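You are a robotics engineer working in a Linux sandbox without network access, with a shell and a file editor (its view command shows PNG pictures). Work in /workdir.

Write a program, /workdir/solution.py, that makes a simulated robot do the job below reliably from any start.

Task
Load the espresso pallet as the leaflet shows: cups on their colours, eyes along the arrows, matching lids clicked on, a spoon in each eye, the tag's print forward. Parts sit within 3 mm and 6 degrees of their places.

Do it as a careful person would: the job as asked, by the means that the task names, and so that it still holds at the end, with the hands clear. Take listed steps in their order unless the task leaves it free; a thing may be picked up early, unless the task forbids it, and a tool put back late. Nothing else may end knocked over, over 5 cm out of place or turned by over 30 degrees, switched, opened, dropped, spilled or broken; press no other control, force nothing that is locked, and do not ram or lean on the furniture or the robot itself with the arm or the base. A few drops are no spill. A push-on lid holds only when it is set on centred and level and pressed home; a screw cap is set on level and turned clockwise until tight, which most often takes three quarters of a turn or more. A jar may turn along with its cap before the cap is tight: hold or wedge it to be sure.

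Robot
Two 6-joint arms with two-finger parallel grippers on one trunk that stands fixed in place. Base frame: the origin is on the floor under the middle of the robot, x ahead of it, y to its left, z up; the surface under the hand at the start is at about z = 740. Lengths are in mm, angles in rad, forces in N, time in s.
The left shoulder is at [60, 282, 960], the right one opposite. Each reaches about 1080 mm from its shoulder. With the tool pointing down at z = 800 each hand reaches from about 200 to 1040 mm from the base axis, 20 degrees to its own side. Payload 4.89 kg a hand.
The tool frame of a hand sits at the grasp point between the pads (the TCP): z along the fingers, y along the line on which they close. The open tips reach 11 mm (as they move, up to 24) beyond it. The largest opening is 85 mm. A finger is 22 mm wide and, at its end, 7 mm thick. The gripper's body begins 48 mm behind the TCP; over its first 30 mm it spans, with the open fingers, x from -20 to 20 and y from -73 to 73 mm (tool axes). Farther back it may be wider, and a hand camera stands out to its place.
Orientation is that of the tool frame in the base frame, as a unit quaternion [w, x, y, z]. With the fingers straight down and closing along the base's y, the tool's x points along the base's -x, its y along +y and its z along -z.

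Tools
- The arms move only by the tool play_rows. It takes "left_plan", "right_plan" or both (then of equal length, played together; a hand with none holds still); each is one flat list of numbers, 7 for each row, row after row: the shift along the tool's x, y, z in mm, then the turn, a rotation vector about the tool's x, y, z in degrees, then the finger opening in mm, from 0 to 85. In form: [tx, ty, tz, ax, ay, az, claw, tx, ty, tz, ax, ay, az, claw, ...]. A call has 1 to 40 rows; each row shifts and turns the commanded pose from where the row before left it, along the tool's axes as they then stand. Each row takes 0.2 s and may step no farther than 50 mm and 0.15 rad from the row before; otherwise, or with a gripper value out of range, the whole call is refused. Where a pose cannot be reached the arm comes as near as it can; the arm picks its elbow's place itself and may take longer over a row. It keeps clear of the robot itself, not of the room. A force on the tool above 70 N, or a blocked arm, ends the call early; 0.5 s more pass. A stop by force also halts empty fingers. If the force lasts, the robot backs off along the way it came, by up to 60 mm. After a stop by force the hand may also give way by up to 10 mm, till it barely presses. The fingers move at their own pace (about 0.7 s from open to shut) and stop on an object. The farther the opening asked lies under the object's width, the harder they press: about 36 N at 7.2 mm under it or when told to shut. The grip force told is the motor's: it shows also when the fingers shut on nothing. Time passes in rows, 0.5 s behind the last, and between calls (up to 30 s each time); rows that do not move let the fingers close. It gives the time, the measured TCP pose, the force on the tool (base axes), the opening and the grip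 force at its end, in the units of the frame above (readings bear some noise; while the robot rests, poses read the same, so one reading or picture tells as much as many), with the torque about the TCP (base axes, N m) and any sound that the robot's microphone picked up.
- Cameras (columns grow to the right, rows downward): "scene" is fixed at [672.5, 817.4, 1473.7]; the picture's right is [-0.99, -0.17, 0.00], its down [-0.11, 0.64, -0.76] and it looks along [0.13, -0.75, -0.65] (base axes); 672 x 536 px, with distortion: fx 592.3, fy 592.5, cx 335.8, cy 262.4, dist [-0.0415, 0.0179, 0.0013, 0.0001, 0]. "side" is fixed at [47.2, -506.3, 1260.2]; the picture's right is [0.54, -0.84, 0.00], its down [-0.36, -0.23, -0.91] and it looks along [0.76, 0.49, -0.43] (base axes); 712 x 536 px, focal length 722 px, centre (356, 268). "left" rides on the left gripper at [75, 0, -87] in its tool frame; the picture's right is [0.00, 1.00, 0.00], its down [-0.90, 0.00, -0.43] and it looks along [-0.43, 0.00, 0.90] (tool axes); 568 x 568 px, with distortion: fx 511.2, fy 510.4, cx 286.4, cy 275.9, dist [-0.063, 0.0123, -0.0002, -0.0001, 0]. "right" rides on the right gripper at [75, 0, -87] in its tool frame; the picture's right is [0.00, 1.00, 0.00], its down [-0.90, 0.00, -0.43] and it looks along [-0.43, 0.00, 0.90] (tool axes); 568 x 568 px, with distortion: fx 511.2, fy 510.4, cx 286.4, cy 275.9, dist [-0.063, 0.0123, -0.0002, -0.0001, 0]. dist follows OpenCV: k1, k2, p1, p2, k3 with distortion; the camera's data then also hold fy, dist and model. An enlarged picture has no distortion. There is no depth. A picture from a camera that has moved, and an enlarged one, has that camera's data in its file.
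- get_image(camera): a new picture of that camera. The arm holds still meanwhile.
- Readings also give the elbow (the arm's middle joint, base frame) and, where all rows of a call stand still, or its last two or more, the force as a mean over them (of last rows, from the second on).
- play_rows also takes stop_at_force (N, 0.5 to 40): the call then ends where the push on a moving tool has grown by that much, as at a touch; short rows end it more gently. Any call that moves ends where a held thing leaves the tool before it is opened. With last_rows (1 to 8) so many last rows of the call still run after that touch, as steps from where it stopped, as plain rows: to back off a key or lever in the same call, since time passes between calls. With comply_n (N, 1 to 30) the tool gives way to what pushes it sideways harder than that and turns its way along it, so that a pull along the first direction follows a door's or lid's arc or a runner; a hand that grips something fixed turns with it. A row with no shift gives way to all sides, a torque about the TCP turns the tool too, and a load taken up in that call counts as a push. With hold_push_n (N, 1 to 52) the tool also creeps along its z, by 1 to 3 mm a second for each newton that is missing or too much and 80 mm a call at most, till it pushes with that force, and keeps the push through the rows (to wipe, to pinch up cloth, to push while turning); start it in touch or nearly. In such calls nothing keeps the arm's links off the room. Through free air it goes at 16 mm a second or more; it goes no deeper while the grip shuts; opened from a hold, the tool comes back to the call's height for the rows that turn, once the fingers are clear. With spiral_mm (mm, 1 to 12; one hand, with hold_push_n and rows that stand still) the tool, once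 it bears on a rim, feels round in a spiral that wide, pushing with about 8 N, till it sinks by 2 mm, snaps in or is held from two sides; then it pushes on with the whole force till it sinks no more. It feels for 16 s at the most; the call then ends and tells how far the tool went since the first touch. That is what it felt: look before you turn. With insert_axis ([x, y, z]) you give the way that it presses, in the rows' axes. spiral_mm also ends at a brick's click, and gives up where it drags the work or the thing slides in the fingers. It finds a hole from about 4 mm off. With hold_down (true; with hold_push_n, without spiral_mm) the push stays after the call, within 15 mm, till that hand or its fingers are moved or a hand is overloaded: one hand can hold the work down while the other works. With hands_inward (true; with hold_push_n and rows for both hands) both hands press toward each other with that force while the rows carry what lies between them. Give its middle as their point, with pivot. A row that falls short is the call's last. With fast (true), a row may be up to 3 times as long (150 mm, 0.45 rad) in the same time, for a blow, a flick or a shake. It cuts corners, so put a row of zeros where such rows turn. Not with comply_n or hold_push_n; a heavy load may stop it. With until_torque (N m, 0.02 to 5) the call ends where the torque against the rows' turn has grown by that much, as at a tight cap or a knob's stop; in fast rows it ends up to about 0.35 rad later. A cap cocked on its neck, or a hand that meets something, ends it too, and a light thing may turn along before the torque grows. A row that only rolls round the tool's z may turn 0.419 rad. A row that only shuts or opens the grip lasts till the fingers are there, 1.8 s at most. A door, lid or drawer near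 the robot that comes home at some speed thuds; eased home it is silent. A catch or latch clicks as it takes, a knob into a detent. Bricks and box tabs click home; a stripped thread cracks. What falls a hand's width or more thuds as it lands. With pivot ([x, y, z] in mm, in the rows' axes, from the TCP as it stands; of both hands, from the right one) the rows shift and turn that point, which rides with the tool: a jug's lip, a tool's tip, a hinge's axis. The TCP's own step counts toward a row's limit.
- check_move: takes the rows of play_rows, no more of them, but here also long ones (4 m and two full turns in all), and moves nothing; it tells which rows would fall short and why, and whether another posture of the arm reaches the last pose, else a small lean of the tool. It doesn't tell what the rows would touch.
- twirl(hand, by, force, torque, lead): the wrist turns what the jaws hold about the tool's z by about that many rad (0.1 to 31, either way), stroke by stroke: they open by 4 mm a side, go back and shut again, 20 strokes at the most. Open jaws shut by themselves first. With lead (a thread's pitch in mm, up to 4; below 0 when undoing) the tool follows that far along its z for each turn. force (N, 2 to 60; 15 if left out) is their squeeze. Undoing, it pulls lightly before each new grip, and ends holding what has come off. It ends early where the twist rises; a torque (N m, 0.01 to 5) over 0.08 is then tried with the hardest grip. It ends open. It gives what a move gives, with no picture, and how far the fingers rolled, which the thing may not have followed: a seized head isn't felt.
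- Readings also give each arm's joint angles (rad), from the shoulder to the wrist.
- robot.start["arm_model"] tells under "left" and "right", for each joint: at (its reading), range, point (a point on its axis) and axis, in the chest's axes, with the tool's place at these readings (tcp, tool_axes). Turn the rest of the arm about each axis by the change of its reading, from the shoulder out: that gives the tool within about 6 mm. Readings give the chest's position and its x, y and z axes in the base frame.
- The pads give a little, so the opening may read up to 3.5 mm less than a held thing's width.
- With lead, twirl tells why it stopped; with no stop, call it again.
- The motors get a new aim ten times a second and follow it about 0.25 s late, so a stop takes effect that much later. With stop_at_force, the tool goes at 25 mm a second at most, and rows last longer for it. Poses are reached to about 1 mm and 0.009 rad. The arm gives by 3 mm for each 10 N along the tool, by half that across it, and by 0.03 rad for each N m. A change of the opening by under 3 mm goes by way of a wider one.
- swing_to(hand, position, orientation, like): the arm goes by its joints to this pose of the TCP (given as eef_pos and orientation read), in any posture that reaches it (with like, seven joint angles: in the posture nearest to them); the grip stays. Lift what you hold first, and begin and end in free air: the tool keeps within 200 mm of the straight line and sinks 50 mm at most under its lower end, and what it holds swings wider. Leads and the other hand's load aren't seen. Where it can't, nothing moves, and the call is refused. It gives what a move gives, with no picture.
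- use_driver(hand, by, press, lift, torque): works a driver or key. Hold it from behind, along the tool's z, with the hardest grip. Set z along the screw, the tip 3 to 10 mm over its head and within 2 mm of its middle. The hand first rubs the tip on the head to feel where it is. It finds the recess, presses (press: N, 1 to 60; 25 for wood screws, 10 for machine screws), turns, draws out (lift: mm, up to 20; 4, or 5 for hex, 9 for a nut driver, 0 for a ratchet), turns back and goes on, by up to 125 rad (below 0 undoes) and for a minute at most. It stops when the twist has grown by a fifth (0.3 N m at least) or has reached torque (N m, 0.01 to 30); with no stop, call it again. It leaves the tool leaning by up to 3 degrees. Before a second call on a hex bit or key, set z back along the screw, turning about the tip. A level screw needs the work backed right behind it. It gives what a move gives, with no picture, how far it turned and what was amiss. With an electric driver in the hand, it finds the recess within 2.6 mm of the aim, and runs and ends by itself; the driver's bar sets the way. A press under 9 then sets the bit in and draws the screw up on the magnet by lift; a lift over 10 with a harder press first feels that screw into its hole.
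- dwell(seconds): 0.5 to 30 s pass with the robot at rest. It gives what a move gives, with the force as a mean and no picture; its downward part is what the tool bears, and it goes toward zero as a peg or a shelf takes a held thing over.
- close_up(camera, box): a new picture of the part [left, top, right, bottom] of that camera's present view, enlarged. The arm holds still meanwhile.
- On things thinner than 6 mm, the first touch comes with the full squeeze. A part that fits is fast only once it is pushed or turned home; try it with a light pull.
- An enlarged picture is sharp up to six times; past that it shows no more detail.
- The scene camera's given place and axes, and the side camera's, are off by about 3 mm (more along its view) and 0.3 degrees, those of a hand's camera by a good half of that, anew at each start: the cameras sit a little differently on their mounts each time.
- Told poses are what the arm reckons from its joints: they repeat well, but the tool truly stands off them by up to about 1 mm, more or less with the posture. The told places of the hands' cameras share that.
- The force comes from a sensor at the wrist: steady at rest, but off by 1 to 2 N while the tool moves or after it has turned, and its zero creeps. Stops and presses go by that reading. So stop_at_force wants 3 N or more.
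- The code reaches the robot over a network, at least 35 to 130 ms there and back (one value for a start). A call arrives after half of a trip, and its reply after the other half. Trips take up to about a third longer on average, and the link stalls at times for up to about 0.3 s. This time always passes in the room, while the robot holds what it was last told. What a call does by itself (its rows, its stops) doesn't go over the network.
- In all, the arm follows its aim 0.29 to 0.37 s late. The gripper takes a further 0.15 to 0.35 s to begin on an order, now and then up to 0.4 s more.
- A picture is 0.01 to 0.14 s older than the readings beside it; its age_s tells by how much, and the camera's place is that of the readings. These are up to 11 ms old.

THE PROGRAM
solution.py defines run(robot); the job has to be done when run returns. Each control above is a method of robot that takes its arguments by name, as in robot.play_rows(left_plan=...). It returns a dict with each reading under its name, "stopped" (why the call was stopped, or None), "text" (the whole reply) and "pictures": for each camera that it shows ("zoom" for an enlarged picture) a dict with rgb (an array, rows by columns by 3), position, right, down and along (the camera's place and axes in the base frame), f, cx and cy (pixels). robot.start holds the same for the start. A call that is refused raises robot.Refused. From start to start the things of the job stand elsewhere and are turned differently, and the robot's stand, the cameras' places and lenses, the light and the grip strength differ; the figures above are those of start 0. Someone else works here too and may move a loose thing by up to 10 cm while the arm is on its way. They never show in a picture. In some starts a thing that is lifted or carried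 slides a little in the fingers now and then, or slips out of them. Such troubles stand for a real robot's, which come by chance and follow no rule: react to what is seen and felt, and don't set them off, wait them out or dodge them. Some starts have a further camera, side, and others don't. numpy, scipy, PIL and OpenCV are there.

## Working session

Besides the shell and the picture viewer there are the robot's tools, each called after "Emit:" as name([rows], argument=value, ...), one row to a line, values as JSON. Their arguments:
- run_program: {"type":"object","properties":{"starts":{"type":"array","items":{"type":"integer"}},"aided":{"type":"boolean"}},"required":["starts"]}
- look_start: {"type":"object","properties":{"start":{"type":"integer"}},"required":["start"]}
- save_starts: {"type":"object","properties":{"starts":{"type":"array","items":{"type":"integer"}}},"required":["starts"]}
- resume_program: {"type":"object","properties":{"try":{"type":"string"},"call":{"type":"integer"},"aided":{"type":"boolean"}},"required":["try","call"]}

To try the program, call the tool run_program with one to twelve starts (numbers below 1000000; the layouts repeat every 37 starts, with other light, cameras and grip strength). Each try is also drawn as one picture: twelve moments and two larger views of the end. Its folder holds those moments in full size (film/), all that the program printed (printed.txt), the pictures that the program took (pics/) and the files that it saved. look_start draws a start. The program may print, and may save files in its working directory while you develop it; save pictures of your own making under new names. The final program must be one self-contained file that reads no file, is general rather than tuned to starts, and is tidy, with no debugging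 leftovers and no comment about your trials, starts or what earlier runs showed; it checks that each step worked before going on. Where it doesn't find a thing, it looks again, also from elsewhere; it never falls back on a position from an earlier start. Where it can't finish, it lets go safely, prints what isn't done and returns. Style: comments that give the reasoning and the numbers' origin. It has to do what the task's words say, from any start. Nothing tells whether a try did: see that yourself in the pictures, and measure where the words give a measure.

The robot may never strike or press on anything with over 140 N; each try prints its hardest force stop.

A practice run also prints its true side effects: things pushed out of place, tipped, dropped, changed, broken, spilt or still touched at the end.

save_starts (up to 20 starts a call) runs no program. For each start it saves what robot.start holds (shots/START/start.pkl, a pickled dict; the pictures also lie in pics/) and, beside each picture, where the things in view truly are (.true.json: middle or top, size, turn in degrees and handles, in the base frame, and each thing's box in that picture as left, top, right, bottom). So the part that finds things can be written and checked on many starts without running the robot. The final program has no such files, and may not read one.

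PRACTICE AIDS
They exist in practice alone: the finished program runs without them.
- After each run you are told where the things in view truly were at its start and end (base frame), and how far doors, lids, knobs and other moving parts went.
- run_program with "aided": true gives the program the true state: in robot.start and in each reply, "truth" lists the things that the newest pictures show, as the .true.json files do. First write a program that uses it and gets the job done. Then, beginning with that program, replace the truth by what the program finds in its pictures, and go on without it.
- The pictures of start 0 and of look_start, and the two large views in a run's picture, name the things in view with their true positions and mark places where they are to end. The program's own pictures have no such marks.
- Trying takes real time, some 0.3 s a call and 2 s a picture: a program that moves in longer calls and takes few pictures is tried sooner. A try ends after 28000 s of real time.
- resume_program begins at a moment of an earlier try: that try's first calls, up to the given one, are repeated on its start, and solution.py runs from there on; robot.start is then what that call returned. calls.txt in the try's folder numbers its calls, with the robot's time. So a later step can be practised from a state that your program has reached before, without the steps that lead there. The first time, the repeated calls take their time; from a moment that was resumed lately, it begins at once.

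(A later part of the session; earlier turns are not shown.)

```bash
cd /workdir; wc -l dev/p*.py; grep -v "   play" runs/008_start22/log.txt | cut -c1-190 | head -90
```

```text
  233 dev/p1_geometry.py
  343 dev/p2_vision.py
  120 dev/p3_bench.py
  229 dev/p4_finding.py
  275 dev/p5_planning.py
  413 dev/p6_acting.py
 1613 total
[  0   0.0] mounts [array([-1.1, -0.4, -2.8]), array([-0.8,  0.6, -2.4])]
[  9  16.3] pallet [813.2  16.3 768. ] h0.2 T0.0 leaflet [1021.3    5.5  740. ] h16.4 T0.0
[ 20  43.9] found blue cup [778.2 211.7 748. ] h-0.0 T0.0
[ 20  43.9] found orange cup [868.6 289.1 748. ] h0.0 T0.0
[ 20  43.9] found red cup [768.3 339.5 748. ] h0.0 T0.0
[ 20  43.9] found yellow cup [881.  197.2 748. ] h-0.0 T0.0
[ 20  43.9] found blue lid [ 934.1 -299.9  746.3] h0.6 T12.2
[ 20  43.9] found orange lid [ 833.9 -283.3  748. ] h-0.0 T0.0
[ 20  43.9] found red lid [655.1 -23.7 746.5] h-0.0 T12.5
[ 20  43.9] found yellow lid [ 694.5 -341.3  744.7] h0.1 T8.4
[ 23  55.9] track blue cup True [775.3 208.3 748. ] h156.8 T0.0 eye share 0.74 | err [-2.   0.8  0. ] yaw -0.2 trueT 0 misfit 
[ 23  55.9] PLAN blue cup left final [868.1  61.5 768. ] h90.2 T0.0 lean 10/10 cost 0
[ 25  59.4] track blue cup True [775.8 208.1 748. ] h156.8 T0.0 eye share 0.62 | err [-1.4  0.6  0. ] yaw -0.2 trueT 0 misfit 
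[ 31  70.6] hold blue cup moved [ 0.9  0.4 -1.2] [-1.4  1.3 -4. ] share 0.79 | err [-1.6  1.9  1.1] yaw 0.4 trueT 1
[ 31  70.6] goal blue cup [869.7  61.4 768. ] h90.3 T0.0 shift [ 1.6 -0.1 -0. ] 
[ 37  79.5] track blue cup True [869.9  59.1 768. ] h90.4 T0.0 eye share 0.81 | err [-1.2  1.1  0. ] yaw 0.4 trueT 0 misfit [3.  0.2]
[ 37  79.5] PLAN blue cup left final [868.1  61.5 768. ] h90.2 T0.0 lean 10/10 cost 0
[ 39  82.0] track blue cup True [869.7  59.1 768. ] h90.4 T0.0 eye share 0.82 | err [-1.4  1.1  0. ] yaw 0.4 trueT 0 misfit [2.9 0.2]
[ 45  90.9] hold blue cup moved [ 1.1  0.5 -1.2] [-1.   1.6 -0.5] share 0.80 | err [-1.4  1.3  1.1] yaw 0.1 trueT 1
[ 45  90.9] goal blue cup [869.7  61.2 768. ] h90.3 T0.0 shift [ 1.6 -0.4 -0. ] 
[ 51  99.3] track blue cup True [869.1  59.4 768. ] h90.2 T0.0 eye share 0.81 | err [-0.9  0.4  0. ] yaw 0.2 trueT 0 misfit [2.4 0. ]
[ 53 104.1] track orange cup True [864.8 285.2 748. ] h-67.9 T0.0 eye share 0.75 | err [-1.8 -0.1  0. ] yaw 1.1 trueT 0 misfit 
[ 53 104.1] PLAN orange cup left final [868.4 -28.5 768. ] h-89.8 T0.0 lean 10/10 cost 0
[ 55 107.9] track orange cup True [865.6 285.2 748. ] h-68.1 T0.0 eye share 0.70 | err [-1.  -0.1  0. ] yaw 0.9 trueT 0 misfit 
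[ 61 118.9] hold orange cup moved [ 0.7  0.1 -1. ] [0.3 1.4 0.2] share 0.73 | err [-1.7  1.2  0.7] yaw -0.0 trueT 0
[ 61 118.9] goal orange cup [870.3 -28.6 768. ] h-89.7 T0.0 shift [ 1.9 -0.2  0. ] 
[ 67 127.6] track orange cup True [870.5 -29.8 768. ] h-87.4 T0.0 eye share 0.65 | err [-1.1  0.3 -0. ] yaw -0.4 trueT 0 misfit [2.4 2.4]
[ 67 127.6] PLAN blue lid right final [869.1  59.4 822. ] h60.2 T0.0 lean 4/16 cost 0
[ 70 139.8] track blue lid True [ 934.4 -300.3  746.2] h0.6 T11.9  share 0.39 | err [-0.3 -0.   0. ] yaw 132.6 trueT 12 misfit 
[ 76 150.8] hold blue lid moved [ 0.8  0.1 -0.1] [ 0.  -1.4 -0. ] share 0.85 | err [ 1.2  0.8 -0.6] yaw 132.8 trueT 0
[ 76 150.8] goal blue lid [870.2  59.7 822. ] h60.2 T0.0 shift [1.  0.3 0. ] | err [0.2 0.7 0. ] yaw 0.2 trueT 0
[ 86 164.2] track blue lid True [871.5  59.5 821.2] h60.2 T0.2  share 0.76 | err [ 0.5  0.6 -0.8] yaw 132.2 trueT 0 misfit [1.5 0.2]
[ 86 164.2] PLAN orange lid right final [870.5 -29.8 822. ] h17.6 T0.0 lean 8/8 cost 0
[ 88 168.2] track orange lid True [ 833.5 -283.5  748. ] h-0.0 T0.0  share 0.74 | err [0.5 0.5 0. ] yaw -150.0 trueT 0 misfit 
[ 94 178.5] hold orange lid moved [-0.5  0.1 -0.1] [ 0.4 -1.5 -0.1] share 0.86 | err [ 1.4  1.3 -0.8] yaw -149.7 trueT 0
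[ 94 178.5] goal orange lid [871.2 -29.7 822. ] h17.6 T0.0 shift [0.7 0.  0. ] | err [-0.4  0.3  0. ] yaw -0.4 trueT 0
[100 186.5] PRINT orange lid: it didn't click
[102 187.8] hold orange lid moved [-0.8 -0.  -1. ] [-1.7 -1.6  0.2] share 0.86 | err [ 1.1  1.2 -0. ] yaw -148.8 trueT 2
[102 187.8] goal orange lid [872.  -30.6 822. ] h17.6 T0.0 shift [ 0.8 -0.8  0. ] | err [0.4 0.4 0. ] yaw 0.6 trueT 0
[108 196.2] PRINT orange lid: it didn't click
[110 197.7] hold orange lid moved [ 0.1  0.  -0.1] [-0.1  0.   0. ] share 0.84 | err [1.1 1.2 0.1] yaw -148.7 trueT 1
[110 197.7] goal orange lid [871.6 -30.2 822. ] h32.6 T0.0 shift [-0.4  0.3  0. ] | err [-0.  -0.2  0. ] yaw 0.6 trueT 0
[119 208.9] track orange lid True [871.9 -30.7 821.1] h32.6 T0.3  share 0.73 | err [ 0.8  1.3 -0.9] yaw -147.4 trueT 0 misfit [1.1 0.3]
[122 219.1] track red cup True [765.3 335.1 748. ] h26.2 T0.0 eye share 0.75 | err [-1.6  0.   0. ] yaw 0.2 trueT 0 misfit 
[122 219.1] PLAN red cup left final [778.1  61.2 768. ] h90.2 T0.0 lean 0/0 cost 0
[124 220.9] track red cup True [765.8 334.9 748. ] h26.3 T0.0 eye share 0.79 | err [-1.2 -0.1  0. ] yaw 0.3 trueT 0 misfit 
[130 233.1] hold red cup moved [ 0.5 -0.1 -1.9] [0.6 1.8 0.2] share 0.62 | err [-1.7 -0.4  0.6] yaw -0.1 trueT 1
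[130 233.1] goal red cup [778.8  59.8 768. ] h90.1 T0.0 shift [ 0.7 -1.3 -0. ] 
[136 241.5] track red cup True [778.5  60.2 768. ] h88.1 T0.0 eye share 0.74 | err [-1.2  0.2  0. ] yaw 0.1 trueT 0 misfit [1.1 2.2]
[138 246.6] track yellow cup True [877.1 194.2 748. ] h-93.6 T0.0 eye share 0.68 | err [-1.5  0.3  0. ] yaw 0.4 trueT 0 misfit 
[138 246.6] PLAN yellow cup left final [778.4 -28.8 768. ] h-89.8 T0.0 lean 0/0 cost 0
[140 251.0] track yellow cup True [877.7 194.5 748. ] h-93.9 T0.0 eye share 0.69 | err [-1.   0.5  0. ] yaw 0.1 trueT 0 misfit 
[146 262.2] hold yellow cup moved [ 0.5  0.9 -1.5] [-1.3  0.5 -0.3] share 0.71 | err [-1.5  0.7  0.7] yaw -0.0 trueT 1
[146 262.2] goal yellow cup [778.5 -29.4 768. ] h-89.8 T0.0 shift [ 0.1 -0.6 -0. ] 
[152 270.4] track yellow cup True [778.5 -29.3 768. ] h-87.4 T0.0 eye share 0.74 | err [-1.1 -0.3  0. ] yaw 0.6 trueT 0 misfit [0.5 2.3]
[152 270.4] PLAN red lid left final [778.5  60.2 822. ] h-1.9 T0.0 lean 5/8 cost 0
[154 275.1] track red lid True [653.4 -24.6 747. ] h0.1 T9.3  share 0.53 | err [-0.7  0.3 -0.1] yaw -26.9 trueT 13 misfit 
[160 285.1] hold red lid moved [-2.9 -0.   1.6] [ 0.5 -3.9  0.1] share 0.63 | err [-0.5  0.4 -1.3] yaw -26.1 trueT 4
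[160 285.1] goal red lid [778.4  60.6 822. ] h-1.9 T0.0 shift [-0.   0.4  0. ] | err [-1.3  0.6  0. ] yaw 0.1 trueT 0
[170 297.4] track red lid True [779.3  60.3 819.7] h-1.9 T0.9  share 0.72 | err [-0.6  0.2 -2.3] yaw -26.9 trueT 0 misfit [2.5 0.9]
[170 297.4] PLAN yellow lid right final [778.5 -29.3 822. ] h47.6 T0.0 lean 8/0 cost 0
[173 306.7] track yellow lid True [ 694.5 -341.7  744.6] h-0.1 T8.3  share 0.49 | err [ 0.4  0.3 -0.5] yaw -48.1 trueT 9 misfit 
[179 317.6] hold yellow lid moved [-0.1  0.1  0.2] [0.4 0.8 0. ] share 0.68 | err [ 1.1  0.2 -2.2] yaw -48.8 trueT 3
[179 317.6] goal yellow lid [779.3 -29.5 822. ] h47.6 T0.0 shift [ 0.8 -0.2  0. ] | err [-0.3 -0.5  0. ] yaw 0.6 trueT 0
[185 325.5] PRINT yellow lid: it didn't click
[187 326.7] hold yellow lid moved [ 0.4  0.1 -3.5] [-1.1 -1.   0. ] share 0.78 | err [ 0.4  0.2 -0.1] yaw -48.8 trueT 1
[187 326.7] goal yellow lid [779.7 -29.8 822. ] h47.6 T0.0 shift [ 0.5 -0.3  0. ] | err [0.1 0.2 0. ] yaw -0.4 trueT 0
[193 335.1] PRINT yellow lid: it didn't click
[195 337.8] hold yellow lid moved [ 0.  -0.1 -0. ] [ 0.  -0.6  0. ] share 0.80 | err [0.4 0.3 0.4] yaw -48.7 trueT 1
[195 337.8] goal yellow lid [780.4 -30.9 822. ] h77.6 T0.0 shift [ 0.7 -1.1  0. ] | err [-0.2  0.1  0. ] yaw -0.4 trueT 0
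[201 346.1] PRINT yellow lid: it didn't click
[203 347.3] hold yellow lid moved [-0.4 -0.3 -0.6] [ 0.6  1.8 -0. ] share 0.65 | err [ 0.5  1.3 -2.2] yaw -48.7 trueT 5
[203 347.3] goal yellow lid [780.5 -29.6 822. ] h77.6 T0.0 shift [0.  1.3 0. ] | err [-0.1  0.4  0. ] yaw -0.4 trueT 0
[213 359.8] track yellow lid True [779.9 -29.4 821.8] h77.6 T0.9  share 0.70 | err [-0.1  0.5 -0.2] yaw -48.4 trueT 0 misfit [0.7 0.9]
[213 359.8] PLAN blue spoon left final [870.1  97.8 791. ] h-179.8 T0.0 lean 5/5 cost 0.0
[217 376.0] track blue spoon True [ 714.7 -114.6  751.9] h-0.4 T0.5  share 0.41 | err [-0.1  0.1 -0.1] yaw -0.4 trueT 0 misfit 
[223 389.5] hold blue spoon moved [-0.4 -0.1  0. ] [-0.4 -0.4  0. ] share 1.00 | err [ 0.1 -0.5 -0.3] yaw -0.1 trueT 0
[223 389.5] goal blue spoon [865.8  96.6 791. ] h-178.9 T0.0 shift [-4.3 -1.1  0. ] | err [-4.7  0.5  0. ] yaw 1.1 trueT 0
[225 390.7] hold blue spoon moved [-0.2  0.2  0.1] [ 0.4 -0.1 -0. ] share 0.98 | err [ 0.3 -0.1  0.3] yaw -0.1 trueT 1
[225 390.7] goal blue spoon [866.1  96.5 791. ] h179.6 T0.0 shift [ 0.3 -0.2 -0. ] | err [-5.1  0.4  0. ] yaw -0.4 trueT 0
[229 395.1] hold blue spoon moved [-0.2  0.1  0.1] [-0.1  0.1  0. ] share 0.98 | err [ 0.4  0.1 -0.3] yaw -0.5 trueT 1
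[229 395.1] goal blue spoon [866.1  96.7 791. ] h179.4 T0.0 shift [-0.1  0.2 -0. ] | err [-5.2  0.6  0. ] yaw -0.6 trueT 0
[233 399.4] hold blue spoon moved [-0.1 -0.1  0.1] [-0.   0.2 -0. ] share 0.89 | err [ 0.4  0.4 -0.3] yaw -0.5 trueT 1
[233 399.4] goal blue spoon [866.3  96.6 791. ] h179.4 T0.0 shift [ 0.2 -0.1  0. ] | err [-5.   0.5  0. ] yaw -0.6 trueT 0
[237 404.0] hold blue spoon moved [-0.2  0.1  0.1] [-0.   0.2  0. ] share 0.97 | err [ 1.4  0.6 -0.4] yaw -0.5 trueT 1
[237 404.0] goal blue spoon [866.2  96.7 791. ] h179.7 T0.0 shift [-0.1  0.1 -0. ] | err [-4.9  0.6  0. ] yaw -0.3 trueT 0
[239 407.4] PRINT blue spoon: it doesn't go into its slot
[241 408.6] hold blue spoon moved [ 0.5 -0.1  0.2] [0.2 1.7 0. ] share 0.96 | err [ 0.6  0.4 -0.5] yaw -0.5 trueT 0
[241 408.6] goal blue spoon [865.6  96.5 791. ] h179.7 T0.0 shift [-0.6 -0.3  0. ] | err [-5.5  0.4  0. ] yaw -0.3 trueT 0
[243 409.9] hold blue spoon moved [-0.7  0.  -0.1] [-0.1 -1.3 -0. ] share 0.96 | err [ 1.6  0.5 -0.8] yaw -0.5 trueT 2
```

```bash
cd /workdir && ls && cat build.sh && wc -l dev/*.py && cat dev/p1_geometry.py dev/p2_vision.py
```

```text
__pycache__
build.sh
built.py
dev
pics
runs
shots
solution.py
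start0
t_a.py
t_b.py
t_c.py
t_d.py
t_e.py
t_env.py
t_f.py
t_geo.py
t_hue.py
t_k.py
t_lib.py
t_list.py
t_list2.py
t_m1.py
t_mont.py
t_p.py
t_pk.py
v
#!/bin/bash
cd /workdir; cat dev/p[0-9]_*.py > solution.py; [ "$1" = final ] || cat dev/debug.py >> solution.py; python -m py_compile solution.py && wc -l solution.py
   98 dev/base0.py
   76 dev/debug.py
  233 dev/p1_geometry.py
  343 dev/p2_vision.py
  120 dev/p3_bench.py
  229 dev/p4_finding.py
  275 dev/p5_planning.py
  413 dev/p6_acting.py
 1787 total
"""Load the espresso pallet in the leaflet's order.

Back cups, their lids, front cups, their lids, four spoons, the tag.

Every part is found by fitting its outline to the hand cameras' pictures. A small planner then
picks the arm and the grip that suit both ends of the move; where none does (a toppled cup, a
part at the end of the reach) the part is set down on the way and taken again. After every move
the part is looked at, and whatever is not in its place is simply moved again.

Lengths are in mm and poses are 4 x 4 matrices. The sizes of parts, board and gripper were
measured by triangulation in enlarged pictures, those of the arms come from arm_model.
"""
import collections
import functools

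import cv2
import numpy as np
from scipy.spatial.transform import Rotation

X, Y, Z = np.eye(3)
ALL_ROUND = range(0, 360, 15)


# ---------------------------------------------------------------- poses and solids

def turn(axis, degrees):
    """The pose that turns about an axis through the origin."""
    return pose(rotation=Rotation.from_rotvec(np.radians(degrees) * unit(axis)).as_matrix())


def pose(position=(0, 0, 0), rotation=None):
    result = np.eye(4)
    result[:3, 3] = position
    if rotation is not None:
        result[:3, :3] = rotation
    return result


def shift(x, y, z):
    return pose((x, y, z))


def inv(frame):
    return np.linalg.inv(frame)


def apply(frame, points):
    return np.asarray(points, float) @ frame[:3, :3].T + frame[:3, 3]


def length(vectors):
    return np.linalg.norm(vectors, axis=-1)


def unit(vectors):
    vectors = np.asarray(vectors, float)
    return vectors / np.maximum(length(vectors), 1e-9)[..., None]


def angle(a, b):
    return np.degrees(np.arccos(np.clip(unit(a) @ unit(b), -1, 1)))


def rotation_vector(frame):
    return Rotation.from_matrix(frame[:3, :3]).as_rotvec()


def heading(frame):
    return np.degrees(np.arctan2(frame[1, 0], frame[0, 0]))


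def tilt(frame):
    return angle(frame[:3, 2], Z)


def aligned(frame, direction, about=(0, 0, 0)):
    """The frame turned the shortest way, about its own point, till its z has this direction."""
    axis = np.cross(frame[:3, 2], direction)
    centre = pose(apply(frame, about))
    axis = axis if length(axis) > 1e-9 else frame[:3, 0]
    return centre @ turn(axis, angle(frame[:3, 2], direction)) @ inv(centre) @ frame


def blend(a, b, share):
    step = Rotation.from_rotvec(share * rotation_vector(inv(a) @ b)).as_matrix()
    return pose(a[:3, 3] + share * (b[:3, 3] - a[:3, 3]), a[:3, :3] @ step)


def circle(radius, z, count=48):
    a = np.arange(count) * 2 * np.pi / count
    return np.stack([radius * np.cos(a), radius * np.sin(a), np.full(count, float(z))], 1)


def grid(xs, ys, zs):
    return np.stack(np.meshgrid(xs, ys, zs, indexing="ij"), -1).reshape(-1, 3).astype(float)


class Solid:
    """A box (x, y and z ranges) or, with radii, a cone about z; frame places it."""

    def __init__(self, x, y, z, radii=None, frame=None):
        self.low, self.high = np.array([x, y, z], float).T
        self.radii = radii
        self.frame = np.eye(4) if frame is None else frame
        self.back = inv(self.frame)
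        self.centre = apply(self.frame, (self.low + self.high) / 2)
        self.reach = length(self.high - self.low) / 2

    def at(self, frame):
        return Solid(*zip(self.low, self.high), self.radii, frame @ self.frame)

    def radius(self, z):
        share = (z - self.low[2]) / (self.high[2] - self.low[2])
        return self.radii[0] + share * (self.radii[1] - self.radii[0])

    def distance(self, points):
        """Signed distance of each point from the surface."""
        p = apply(self.back, points)
        out = np.maximum(self.low - p, p - self.high)
        if self.radii:
            wall = self.radius(np.clip(p[..., 2], self.low[2], self.high[2]))
            out = np.stack([np.hypot(p[..., 0], p[..., 1]) - wall, out[..., 2]], -1)
        return length(np.maximum(out, 0)) + np.minimum(out.max(-1), 0)

    def hides(self, points, eye, skin=0.35):
        """Which points lie behind it; the skin keeps a solid from hiding its own edges."""
        p = apply(self.back, points)
        way = apply(self.back, eye) - p
        way[np.abs(way) < 1e-9] = 1e-9
        a, b = (self.low + skin - p) / way, (self.high - skin - p) / way
        first = np.maximum(np.minimum(a, b).max(1), 0)
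        last = np.minimum(np.maximum(a, b).min(1), 1)
        hit = first < last
        if self.radii:
            nearest = -(p[:, :2] * way[:, :2]).sum(1) / (way[:, :2] ** 2).sum(1)
            times = np.stack([first, last, np.minimum(np.maximum(nearest, first), last)])
            q = p + times[..., None] * way
            hit &= (np.hypot(q[..., 0], q[..., 1]) < self.radius(q[..., 2]) - skin).any(0)
        return hit

    def corners(self):
        if self.radii:
            points = np.vstack([circle(self.radii[0], self.low[2], 24),
                                circle(self.radii[1], self.high[2], 24)])
        else:
            points = grid(*zip(self.low, self.high))
        return apply(self.frame, points)


def cone(z, radii, frame=None):
    r = max(radii)
    return Solid((-r, r), (-r, r), z, radii, frame)


def slab(half_x, half_y, z, frame=None):
    return Solid((-half_x, half_x), (-half_y, half_y), z, None, frame)


# ---------------------------------------------------------------- the parts and the bench

# Cup: origin in the middle of its foot, x toward the eye.
CUP_HEIGHT, CUP_FOOT, CUP_RIM, CUP_WALL = 62.0, 18.6, 26.4, 1.25
BAND = (42.0, 50.0)
EYE_SLOT, EYE_TOP = 38.1, 50.0
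CUP_BODY = cone((0, CUP_HEIGHT), (CUP_FOOT, CUP_RIM))
EYE = Solid((32.3, 43.9), (-8.5, 8.5), (42, EYE_TOP))
EYE_NECK = Solid((24, 32.3), (-5.9, 5.9), (42, EYE_TOP))
# Lid: origin in the middle of its lower edge, which sits 54 mm up the cup once it is home.
LID_RADIUS, LID_SKIRT, LID_DOT, LID_SEAT = 30.0, 10.5, 13.2, 54.0
LID_BODY = cone((0, LID_SKIRT), (LID_RADIUS, LID_RADIUS))
LID_CROWN = cone((LID_SKIRT, 14), (26.1, 26.1))
# Spoon: origin at the handle's end, the bowl bulging toward -y. It hangs by its bowl, 44 mm up.
SPOON_HANDLE, SPOON_BOWL = slab(3, 1, (0, 44)), slab(9.5, 2.6, (44, 70))
SPOON_HANG = 44.0
# The leaflet's view from above shows every bowl with its hollow toward its cup.
SPOON_SEAT = shift(EYE_SLOT, 0, EYE_TOP - SPOON_HANG) @ turn(Z, 90)
# Tag: origin in the middle of its lower edge, the print toward -x.
TAG = slab(1.5, 25, (0, 36))
SHAPES = {"cup": [CUP_BODY, EYE, EYE_NECK], "lid": [LID_BODY, LID_CROWN],
          "spoon": [SPOON_HANDLE, SPOON_BOWL], "tag": [TAG]}
MIDDLES = {"cup": (0, 0, 31), "lid": (0, 0, 7), "spoon": (0, 0, 35), "tag": (0, 0, 18)}

# Pallet: origin in the middle of the plate's top, x toward the back. Arrows point outward.
RINGS = {"blue": (55, 45), "orange": (55, -45), "red": (-35, 45), "yellow": (-35, -45)}
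RING_RADIUS, RING_HEIGHT = 26.6, 14.4
SLOT_PLACE = shift(-95, 0, 0)
SLOT = slab(6.5, 30.1, (0, 9.4), SLOT_PLACE)
PLATE = slab(105, 100, (-20, 0))
PALLET = [PLATE, SLOT] + [cone((0, RING_HEIGHT), (RING_RADIUS, RING_RADIUS), shift(x, y, 0))
                          for x, y in RINGS.values()]
# The board with its holders and the table, in the pallet's frame: all are built together.
BOARD_TOP, TABLE_TOP = -20.0, -28.0
BOARD = Solid((-155, 125), (-335, 335), (TABLE_TOP, BOARD_TOP))
TABLE = Solid((-230, 590), (-700, 700), (TABLE_TOP - 40, TABLE_TOP))
SPOON_PLACES = [shift(-100, y, BOARD_TOP + 4) for y in (-130, -180, -230, -280)]
SPOON_HOLDERS = [slab(8.6, 5.8, (-4, SPOON_HANG), place) for place in SPOON_PLACES]
TAG_PLACE = shift(-115, 220, BOARD_TOP)
TAG_HOLDER = slab(6.5, 30, (0, 9.6), TAG_PLACE)
PLATE_HEIGHT = 740 - TABLE_TOP
# Leaflet: origin in the middle of its lower edge; it leans back, 420 wide and 297 long.
LEAFLET_LEAN = shift(0, 0, 5) @ turn(Y, 27)
LEAFLET = Solid((0, 120), (-212, 212), (-5, 300), None, LEAFLET_LEAN)

# Hues in degrees; they move by about 4 degrees with the light.
HUES = {"red": 3, "orange": 22, "yellow": 46, "blue": 212, "green": 106}


def ring_place(colour):
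    """Where this colour's cup belongs on the pallet, with its eye along the arrow."""
    x, y = RINGS[colour]
    return shift(x, y, 0) @ turn(Z, 90 * np.sign(y))


# ---------------------------------------------------------------- the hand

DOWN = pose(rotation=np.diag([-1.0, 1.0, -1.0]))
# The hand camera in the tool frame: columns are the picture's right, its down and its view.
CAMERA = shift(75, 0, -88) @ turn(Y, -25.46) @ turn(Z, 90)


def tip_depth(opening):
    """How far the tips reach beyond the TCP: they ride on 57 mm links, 24 mm out when shut."""
    return np.sqrt(57.15 ** 2 - (opening / 2 - 5.4) ** 2) - 32.6


def finger_solids(opening):
    """Pad, finger and knuckle of both sides, in the tool frame."""
    tip, w = tip_depth(opening), opening / 2
    side = [Solid((-11, 11), (w, w + 7), (tip - 37.5, tip)),
            Solid((-9, 9), (w + 7, w + 14.5), (tip - 38, tip - 8.5)),
            Solid((-17, 17), (w, w + 33), (tip - 56, tip - 39))]
    return side + [solid.at(turn(Z, 180)) for solid in side]


# ---------------------------------------------------------------- pictures

def tint(rgb, colour):
    """How strongly pixels bear this colour: their saturation, faded out at other hues."""
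    hsv = cv2.cvtColor(np.ascontiguousarray(rgb, np.float32), cv2.COLOR_RGB2HSV)
    off = np.abs((hsv[..., 0] - HUES[colour] + 180) % 360 - 180)
    # Red, orange and yellow lie only 20 degrees apart; blue and green have room.
    width = 30 if colour in ("blue", "green") else 13
    gate = np.clip((width - off) / (0.4 * width), 0, 1)
    return hsv[..., 1] * gate * hsv[..., 2] / (hsv[..., 2] + 0.04)


class View:
    """A picture without distortion and its camera; mount corrects a hand camera's told place."""

    def __init__(self, picture, opening=None, mount=None):
        self.f, self.centre = picture["f"], np.array([picture["cx"], picture["cy"]])
        image = np.asarray(picture["rgb"], np.float32) / 255
        self.size = np.array(image.shape[1::-1])
        if "dist" in picture:
            lens = np.array([[self.f, 0, self.centre[0]],
                             [0, picture.get("fy", self.f), self.centre[1]], [0, 0, 1]])
            ideal = lens.copy()
            ideal[1, 1] = self.f
            maps = cv2.initUndistortRectifyMap(lens, np.array(picture["dist"], float), None,
                                               ideal, image.shape[1::-1], cv2.CV_32FC1)
            image = cv2.remap(image, *maps, cv2.INTER_CUBIC, borderMode=cv2.BORDER_REPLICATE)
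        self.image = cv2.GaussianBlur(np.clip(image, 0, 1), (0, 0), 0.8)
        axes = np.stack([picture[name] for name in ("right", "down", "along")], 1)
        self.told = pose(picture["position"], Rotation.from_matrix(axes).as_matrix())
        self.camera = self.told if mount is None else self.told @ mount
        self.eye = self.camera[:3, 3]
        self.tool = self.told @ inv(CAMERA)
        self.fingers = [] if opening is None else [
            solid.at(self.tool) for solid in finger_solids(opening)]
        self.tints = {}

    def local(self, points):
        return (np.asarray(points, float) - self.eye) @ self.camera[:3, :3]

    def project(self, points):
        p = self.local(points)
        return self.f * p[..., :2] / np.maximum(p[..., 2:], 1) + self.centre

    def on_level(self, pixels, z):
        """The points at this height that these pixels show."""
        xy = (np.asarray(pixels, float) - self.centre) / self.f
        ray = np.concatenate([xy, np.ones_like(xy[..., :1])], -1) @ self.camera[:3, :3].T
        return self.eye + ray * ((z - self.eye[2]) / np.minimum(ray[..., 2:], -1e-3))

    def scale(self, point):
        """Pixels to the millimetre at a point."""
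        return self.f / max(self.local(point)[2], 1)

    def shows(self, points, others=(), border=3, skin=0.35):
        points = np.atleast_2d(points)
        pixels = self.project(points)
        seen = ((pixels > border) & (pixels < self.size - border)).all(1)
        for solid in self.fingers:
            seen &= ~solid.hides(points, self.eye, -0.8)
        for solid in others:
            seen &= ~solid.hides(points, self.eye, skin)
        return seen

    def sample(self, pixels):
        pixels = np.ascontiguousarray(pixels, np.float32)
        return cv2.remap(self.image, pixels, None, cv2.INTER_LINEAR,
                         borderMode=cv2.BORDER_REPLICATE)

    def colours(self, points):
        return self.sample(self.project(points)[None])[0]

    def tint(self, colour):
        if colour not in self.tints:
            self.tints[colour] = tint(self.image, colour)
        return self.tints[colour]

    def cover(self, solids):
        """The mask of what these solids cover."""
        mask = np.zeros(self.image.shape[:2], np.uint8)
        for solid in solids:
            paint(mask, self.project(solid.corners()), 1)
        return mask


def paint(canvas, pixels, value):
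    """Fill the hull of these pixels."""
    points = np.round(np.clip(pixels, -3000, 3000) * 16).astype(np.int32)
    cv2.fillConvexPoly(canvas, cv2.convexHull(points), value, shift=4)


# ---------------------------------------------------------------- outlines

# An outline is a list of (points, tangents, outward directions, contrast) in a part's frame.
# The contrast says what lies on the inner side: a colour, "dark", "bright" or "any".

def line_edge(a, b, outward, contrast, spacing=2.5):
    a, b = np.array(a, float), np.array(b, float)
    count = max(2, int(length(b - a) / spacing))
    points = a + ((np.arange(count) + 0.7) / (count + 0.4))[:, None] * (b - a)
    return points, np.tile(unit(b - a), (count, 1)), np.tile(outward, (count, 1)), contrast


def polygon_edges(corners, contrast, spacing=2.5):
    corners = np.array(corners, float)
    return [line_edge(a, b, unit((a + b) / 2 - corners.mean(0)), contrast, spacing)
            for a, b in zip(corners, np.roll(corners, 1, 0))]


def circle_edge(radius, z, radial, axial, contrast, keep=slice(None), count=48, centre=(0, 0, 0)):
    out = circle(1, 0, count)
    return ((circle(radius, z, count) + centre)[keep], np.cross(Z, out)[keep],
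            (radial * out + axial * Z)[keep], contrast)


def box_edges(box, eye, contrast, spacing=2.5, creases=True):
    """A box's edges against the background and, with creases, those between its faces."""
    eye, ends, edges = apply(box.back, eye), (box.low, box.high), []
    for along in range(3):
        i, j = (along + 1) % 3, (along + 2) % 3
        for si, sj in ((0, 0), (0, 1), (1, 0), (1, 1)):
            a, outward = box.low.copy(), np.zeros(3)
            a[i], a[j], outward[i], outward[j] = ends[si][i], ends[sj][j], 2 * si - 1, 2 * sj - 1
            facing = ((eye - a) * outward > 0).sum()
            if facing == 1 or (facing == 2 and creases):
                b = a.copy()
                b[along] = box.high[along]
                edges.append(line_edge(*apply(box.frame, [a, b]), box.frame[:3, :3] @ outward,
                                       contrast if facing == 1 else "any", spacing))
    return edges


def wall_facing(body, eye, count=48):
    """Where round a cone its wall faces the eye."""
    slope = (body.radii[1] - body.radii[0]) / (body.high[2] - body.low[2])
    normals = circle(1, -slope, count)
    return ((eye - circle(body.radii[0], body.low[2], count)) * normals).sum(1) > 0


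def cone_edges(body, eye, colour, spans):
    """A cone's contour: the arcs of both ends, and its two flanks over these heights."""
    wall = wall_facing(body, eye)
    low, high = body.low[2], body.high[2]
    edges = [circle_edge(body.radii[0], low, 1, -1, colour, wall != (eye[2] < low)),
             circle_edge(body.radii[1], high, 1, 1, colour, wall != (eye[2] > high))]
    share = body.radius(eye[2]) / max(np.hypot(eye[0], eye[1]), 1e-6)
    if abs(share) < 1:
        for side in (-1, 1):
            a = np.arctan2(eye[1], eye[0]) + side * np.arccos(share)
            out = np.array([np.cos(a), np.sin(a), 0])
            edges += [line_edge(*(out * body.radius(z) + z * Z for z in span), out, colour, 3.5)
                      for span in spans]
    return edges


def cup_outline(colour):
    def outline(eye):
        wall = wall_facing(CUP_BODY, eye)
        edges = cone_edges(CUP_BODY, eye, colour, [(1, BAND[0] - 2), (BAND[1] + 2, 61)])
        for z, way in zip(BAND, (1, -1)):
            # The band stands 0.6 mm proud, so its upper corner shows only on the far side.
            proud = 0.6 if (eye[2] - z) * way > 0 else 0.0
            edges.append(circle_edge(CUP_BODY.radius(z) + proud, z, 0.13 * way, way, colour, wall))
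        if eye[2] > CUP_HEIGHT + 10:
            edges.append(circle_edge(CUP_RIM - CUP_WALL, CUP_HEIGHT, -1, 0, colour))
        return edges
    return outline


def eye_outline(eye):
    edges = box_edges(EYE, eye, "any", 2) + box_edges(EYE_NECK, eye, "any", 2)
    # Drop the seam between neck and block, and the neck's root in the band.
    edges = [tuple(a[(np.abs(p[:, 1]) > 5.8) | (p[:, 0] > 33)] for a in (p, t, o)) + (c,)
             for p, t, o, c in edges]
    if eye[2] > EYE_TOP + 10:
        mouth = [(EYE_SLOT + 2.8 * i, 4.55 * j, EYE_TOP)
                 for i, j in ((1, 1), (1, -1), (-1, -1), (-1, 1))]
        edges += polygon_edges(mouth, "any", 1.5)
    return edges


def dot_outline(colour):
    return lambda eye: [circle_edge(2.2, LID_DOT, -1, 0, colour, count=16)]


def lid_outline(colour):
    def outline(eye):
        edges = cone_edges(LID_BODY, eye, colour, [(1, LID_SKIRT - 1)])
        if eye[2] > LID_DOT:
            far = ~wall_facing(LID_CROWN, eye)
            edges += dot_outline(colour)(eye) + [circle_edge(26.1, 14, 1, 1, "any", far)]
        return edges
    return outline


def spoon_outline(eye):
    """The handle's edges, and the bowl's contour: that of half an ellipsoid with a lip."""
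    rim = circle(1, 0, 32)[:, (0, 2, 1)] * (9.5, 0, 13)
    bowl = np.vstack([rim * size + (0, y, 57) for size, y in (
        (1, 2.5), (1, 1.4), (0.85, -0.3), (0.6, -1.6), (0.3, -2.3))])
    way = unit(bowl.mean(0) - eye)
    across = np.linalg.svd(way[None])[2][1:]
    flat = (bowl - eye) @ across.T / ((bowl - eye) @ way)[:, None]
    ring = bowl[cv2.convexHull(np.float32(1000 * flat), returnPoints=False)[:, 0]]
    middles = (ring + np.roll(ring, 1, 0)) / 2
    return box_edges(SPOON_HANDLE, eye, "any", 1.5, creases=False) + [
        (middles, unit(ring - middles), unit(middles - bowl.mean(0)), "any")]


def tag_outline(eye):
    return box_edges(TAG, eye, "dark", 2, creases=False)


def pallet_outline(eye):
    edges = box_edges(SLOT, eye, "green", 2.5, creases=False)
    for colour, (x, y) in RINGS.items():
        side = np.sign(y)
        edges += polygon_edges([(x - 13, y + 30 * side, 0), (x + 13, y + 30 * side, 0),
                                (x, y + 52 * side, 0)], colour, 4)
        ring = cone((0, RING_HEIGHT), (RING_RADIUS, RING_RADIUS))
        wall = wall_facing(ring, eye - (x, y, 0), 32)
        edges += [circle_edge(RING_RADIUS, 0, 1, -1, "green", wall, 32, (x, y, 0)),
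                  circle_edge(RING_RADIUS, RING_HEIGHT, 1, 1, "green", ~wall, 32, (x, y, 0))]
    return edges


def leaflet_outline(eye):
    corners = [(0, -210, 0), (0, 210, 0), (0, 210, 297), (0, -210, 297)]
    return polygon_edges(apply(LEAFLET_LEAN, corners), "bright", 15)


def tips_outline(eye):
    """The corners of the open fingertips."""
    tip, w, edges = tip_depth(85), 85 / 2, []
    for s in (-1, 1):
        edges += [line_edge((10, s * (w + 1.2), tip - 1.5), (10, s * (w + 6.5), tip - 1.5),
                            (1, 0, 1), "dark", 0.5),
                  line_edge((6, s * (w + 0.7), tip), (-6, s * (w + 0.7), tip),
                            (0, -s, 1), "dark", 1),
                  line_edge((11, s * (w + 7.3), tip - 4), (11, s * (w + 7.3), tip - 13),
                            (1, s, 0), "dark", 1)]
    return edges


def dark_outline(box):
    return lambda eye: box_edges(box, eye, "dark", 2, creases=False)


def part_outline(part):
    return {"cup": cup_outline(part.colour), "lid": lid_outline(part.colour),
            "spoon": spoon_outline, "tag": tag_outline}[part.kind]


# ---------------------------------------------------------------- fitting outlines

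def visible_edges(view, outline, frame, own, others):
    """The outline's points that the view shows, with tangents, outward ways and contrasts."""
    eye = apply(inv(frame), view.eye)
    edges = outline(eye)
    points, tangents, outward = (np.vstack([edge[k] for edge in edges]) for k in range(3))
    contrasts = np.concatenate([[edge[3]] * len(edge[0]) for edge in edges])
    seen = view.shows(apply(frame, points), others)
    for solid in own:
        seen &= ~solid.hides(points, eye)
    return points[seen], tangents[seen], outward[seen], contrasts[seen]


def match_edges(view, frame, edges, reach):
    """Search across each edge point, reach pixels either way: normals, offsets and strengths."""
    points, tangents, outward, contrasts = edges
    pixels = view.project(apply(frame, points))
    along = unit(view.project(apply(frame, points + 0.2 * tangents)) - pixels)
    normals = along[:, ::-1] * (1, -1)
    out = view.project(apply(frame, points + 0.2 * outward)) - pixels
    normals *= np.where((normals * out).sum(1) < 0, -1, 1)[:, None]
    half = int(np.ceil(reach)) + 2
    line = pixels[:, None] + np.arange(-half, half + 1)[:, None] * normals[:, None]
    rgb = sum(view.sample(line + k * along[:, None]) for k in (-1.5, 0, 1.5)) / 3
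    # Square roots even out light and shade.
    root = np.sqrt(rgb + 0.01)
    step = root[:, :-2] - root[:, 2:]
    strength = length(step)
    for contrast in set(contrasts) - {"any"}:
        k = contrasts == contrast
        if contrast in HUES:
            share = tint(rgb[k], contrast)
            drop = np.maximum(share[:, :-2] - share[:, 2:], 0)
            strength[k] = np.sqrt(strength[k] * drop) * 0.5
        else:
            strength[k] = np.maximum(step[k].sum(-1) * (0.58 if contrast == "bright" else -0.58), 0)
    offsets = np.arange(2 - half, half - 1)
    left, middle, right = strength[:, :-2], strength[:, 1:-1], strength[:, 2:]
    peaks = np.minimum(middle, 0.15) * (middle >= left) * (middle >= right)
    best = np.argmax(peaks / (1 + 2 * (offsets / reach) ** 2), 1)
    rows = np.arange(len(best))
    a, b, c = left[rows, best], middle[rows, best], right[rows, best]
    fine = np.clip(0.5 * (a - c) / np.minimum(a - 2 * b + c, -1e-6), -0.5, 0.5)
    # Grain alone gives steps of about 0.015.
    return normals, offsets[best] + fine, np.clip((peaks[rows, best] - 0.018) / 0.025, 0, 1)


def fit(view, outline, start, doubt, reach, middle=(0, 0, 0), own=(), others=(), axes=None):
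    """Move a pose till its outline lies on the picture's edges, first searching reach mm.

    doubt holds how far the pose may be off, in mm along and degrees about the axes (the base's,
    if none are given); zero locks a motion. Gives the pose, the share of the edge points that
    were found, and how many were in view.
    """
    axes = np.eye(3) if axes is None else axes[:3, :3]
    doubt = np.maximum(np.array(doubt, float), 1e-3) * np.repeat([1, np.pi / 180], 3)
    frame, total = start, np.zeros(6)
    first = np.clip(reach * view.scale(apply(start, middle)), 2.5, 60)
    for reach in np.concatenate([np.geomspace(first, 2.5, 7), [2.5, 2.5]]):
        edges = visible_edges(view, outline, frame, own, others)
        if len(edges[0]) < 4:
            return start, 0.0, 0
        normals, offsets, strengths = match_edges(view, frame, edges, reach)
        centre, points = apply(frame, middle), apply(frame, edges[0])
        p = view.local(points)
        pull = np.column_stack([normals, -(normals * p[:, :2]).sum(1) / p[:, 2]])
        pull = (view.f / p[:, 2:] * pull) @ view.camera[:3, :3].T
        slopes = np.hstack([pull @ axes, np.cross(points - centre, pull) @ axes])
        step, spread = np.zeros(6), max(reach / 4, 0.8)
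        for loose in (3, 1.5, 1, 1):
            weights = strengths / (1 + ((offsets - slopes @ step) / (loose * spread)) ** 2) ** 2
            weighted = slopes.T * weights / spread ** 2
            step = np.linalg.solve(weighted @ slopes + np.diag(doubt ** -2),
                                   weighted @ offsets - total / doubt ** 2)
        total += step
        spin = Rotation.from_rotvec(axes @ step[3:]).as_matrix()
        frame = pose(centre + axes @ step[:3], spin) @ pose(-centre) @ frame
    return frame, float(np.mean(strengths * (np.abs(offsets) < 1.8))), len(offsets)


def support(view, outline, frame, own=(), others=(), reach=2.5):
    """Share and number of the outline's visible points that lie on edges just as it stands."""
    edges = visible_edges(view, outline, frame, own, others)
    if len(edges[0]) < 4:
        return 0.0, 0
    _, offsets, strengths = match_edges(view, frame, edges, reach)
    return float(np.mean(strengths * (np.abs(offsets) < 0.75 * reach))), len(offsets)
```

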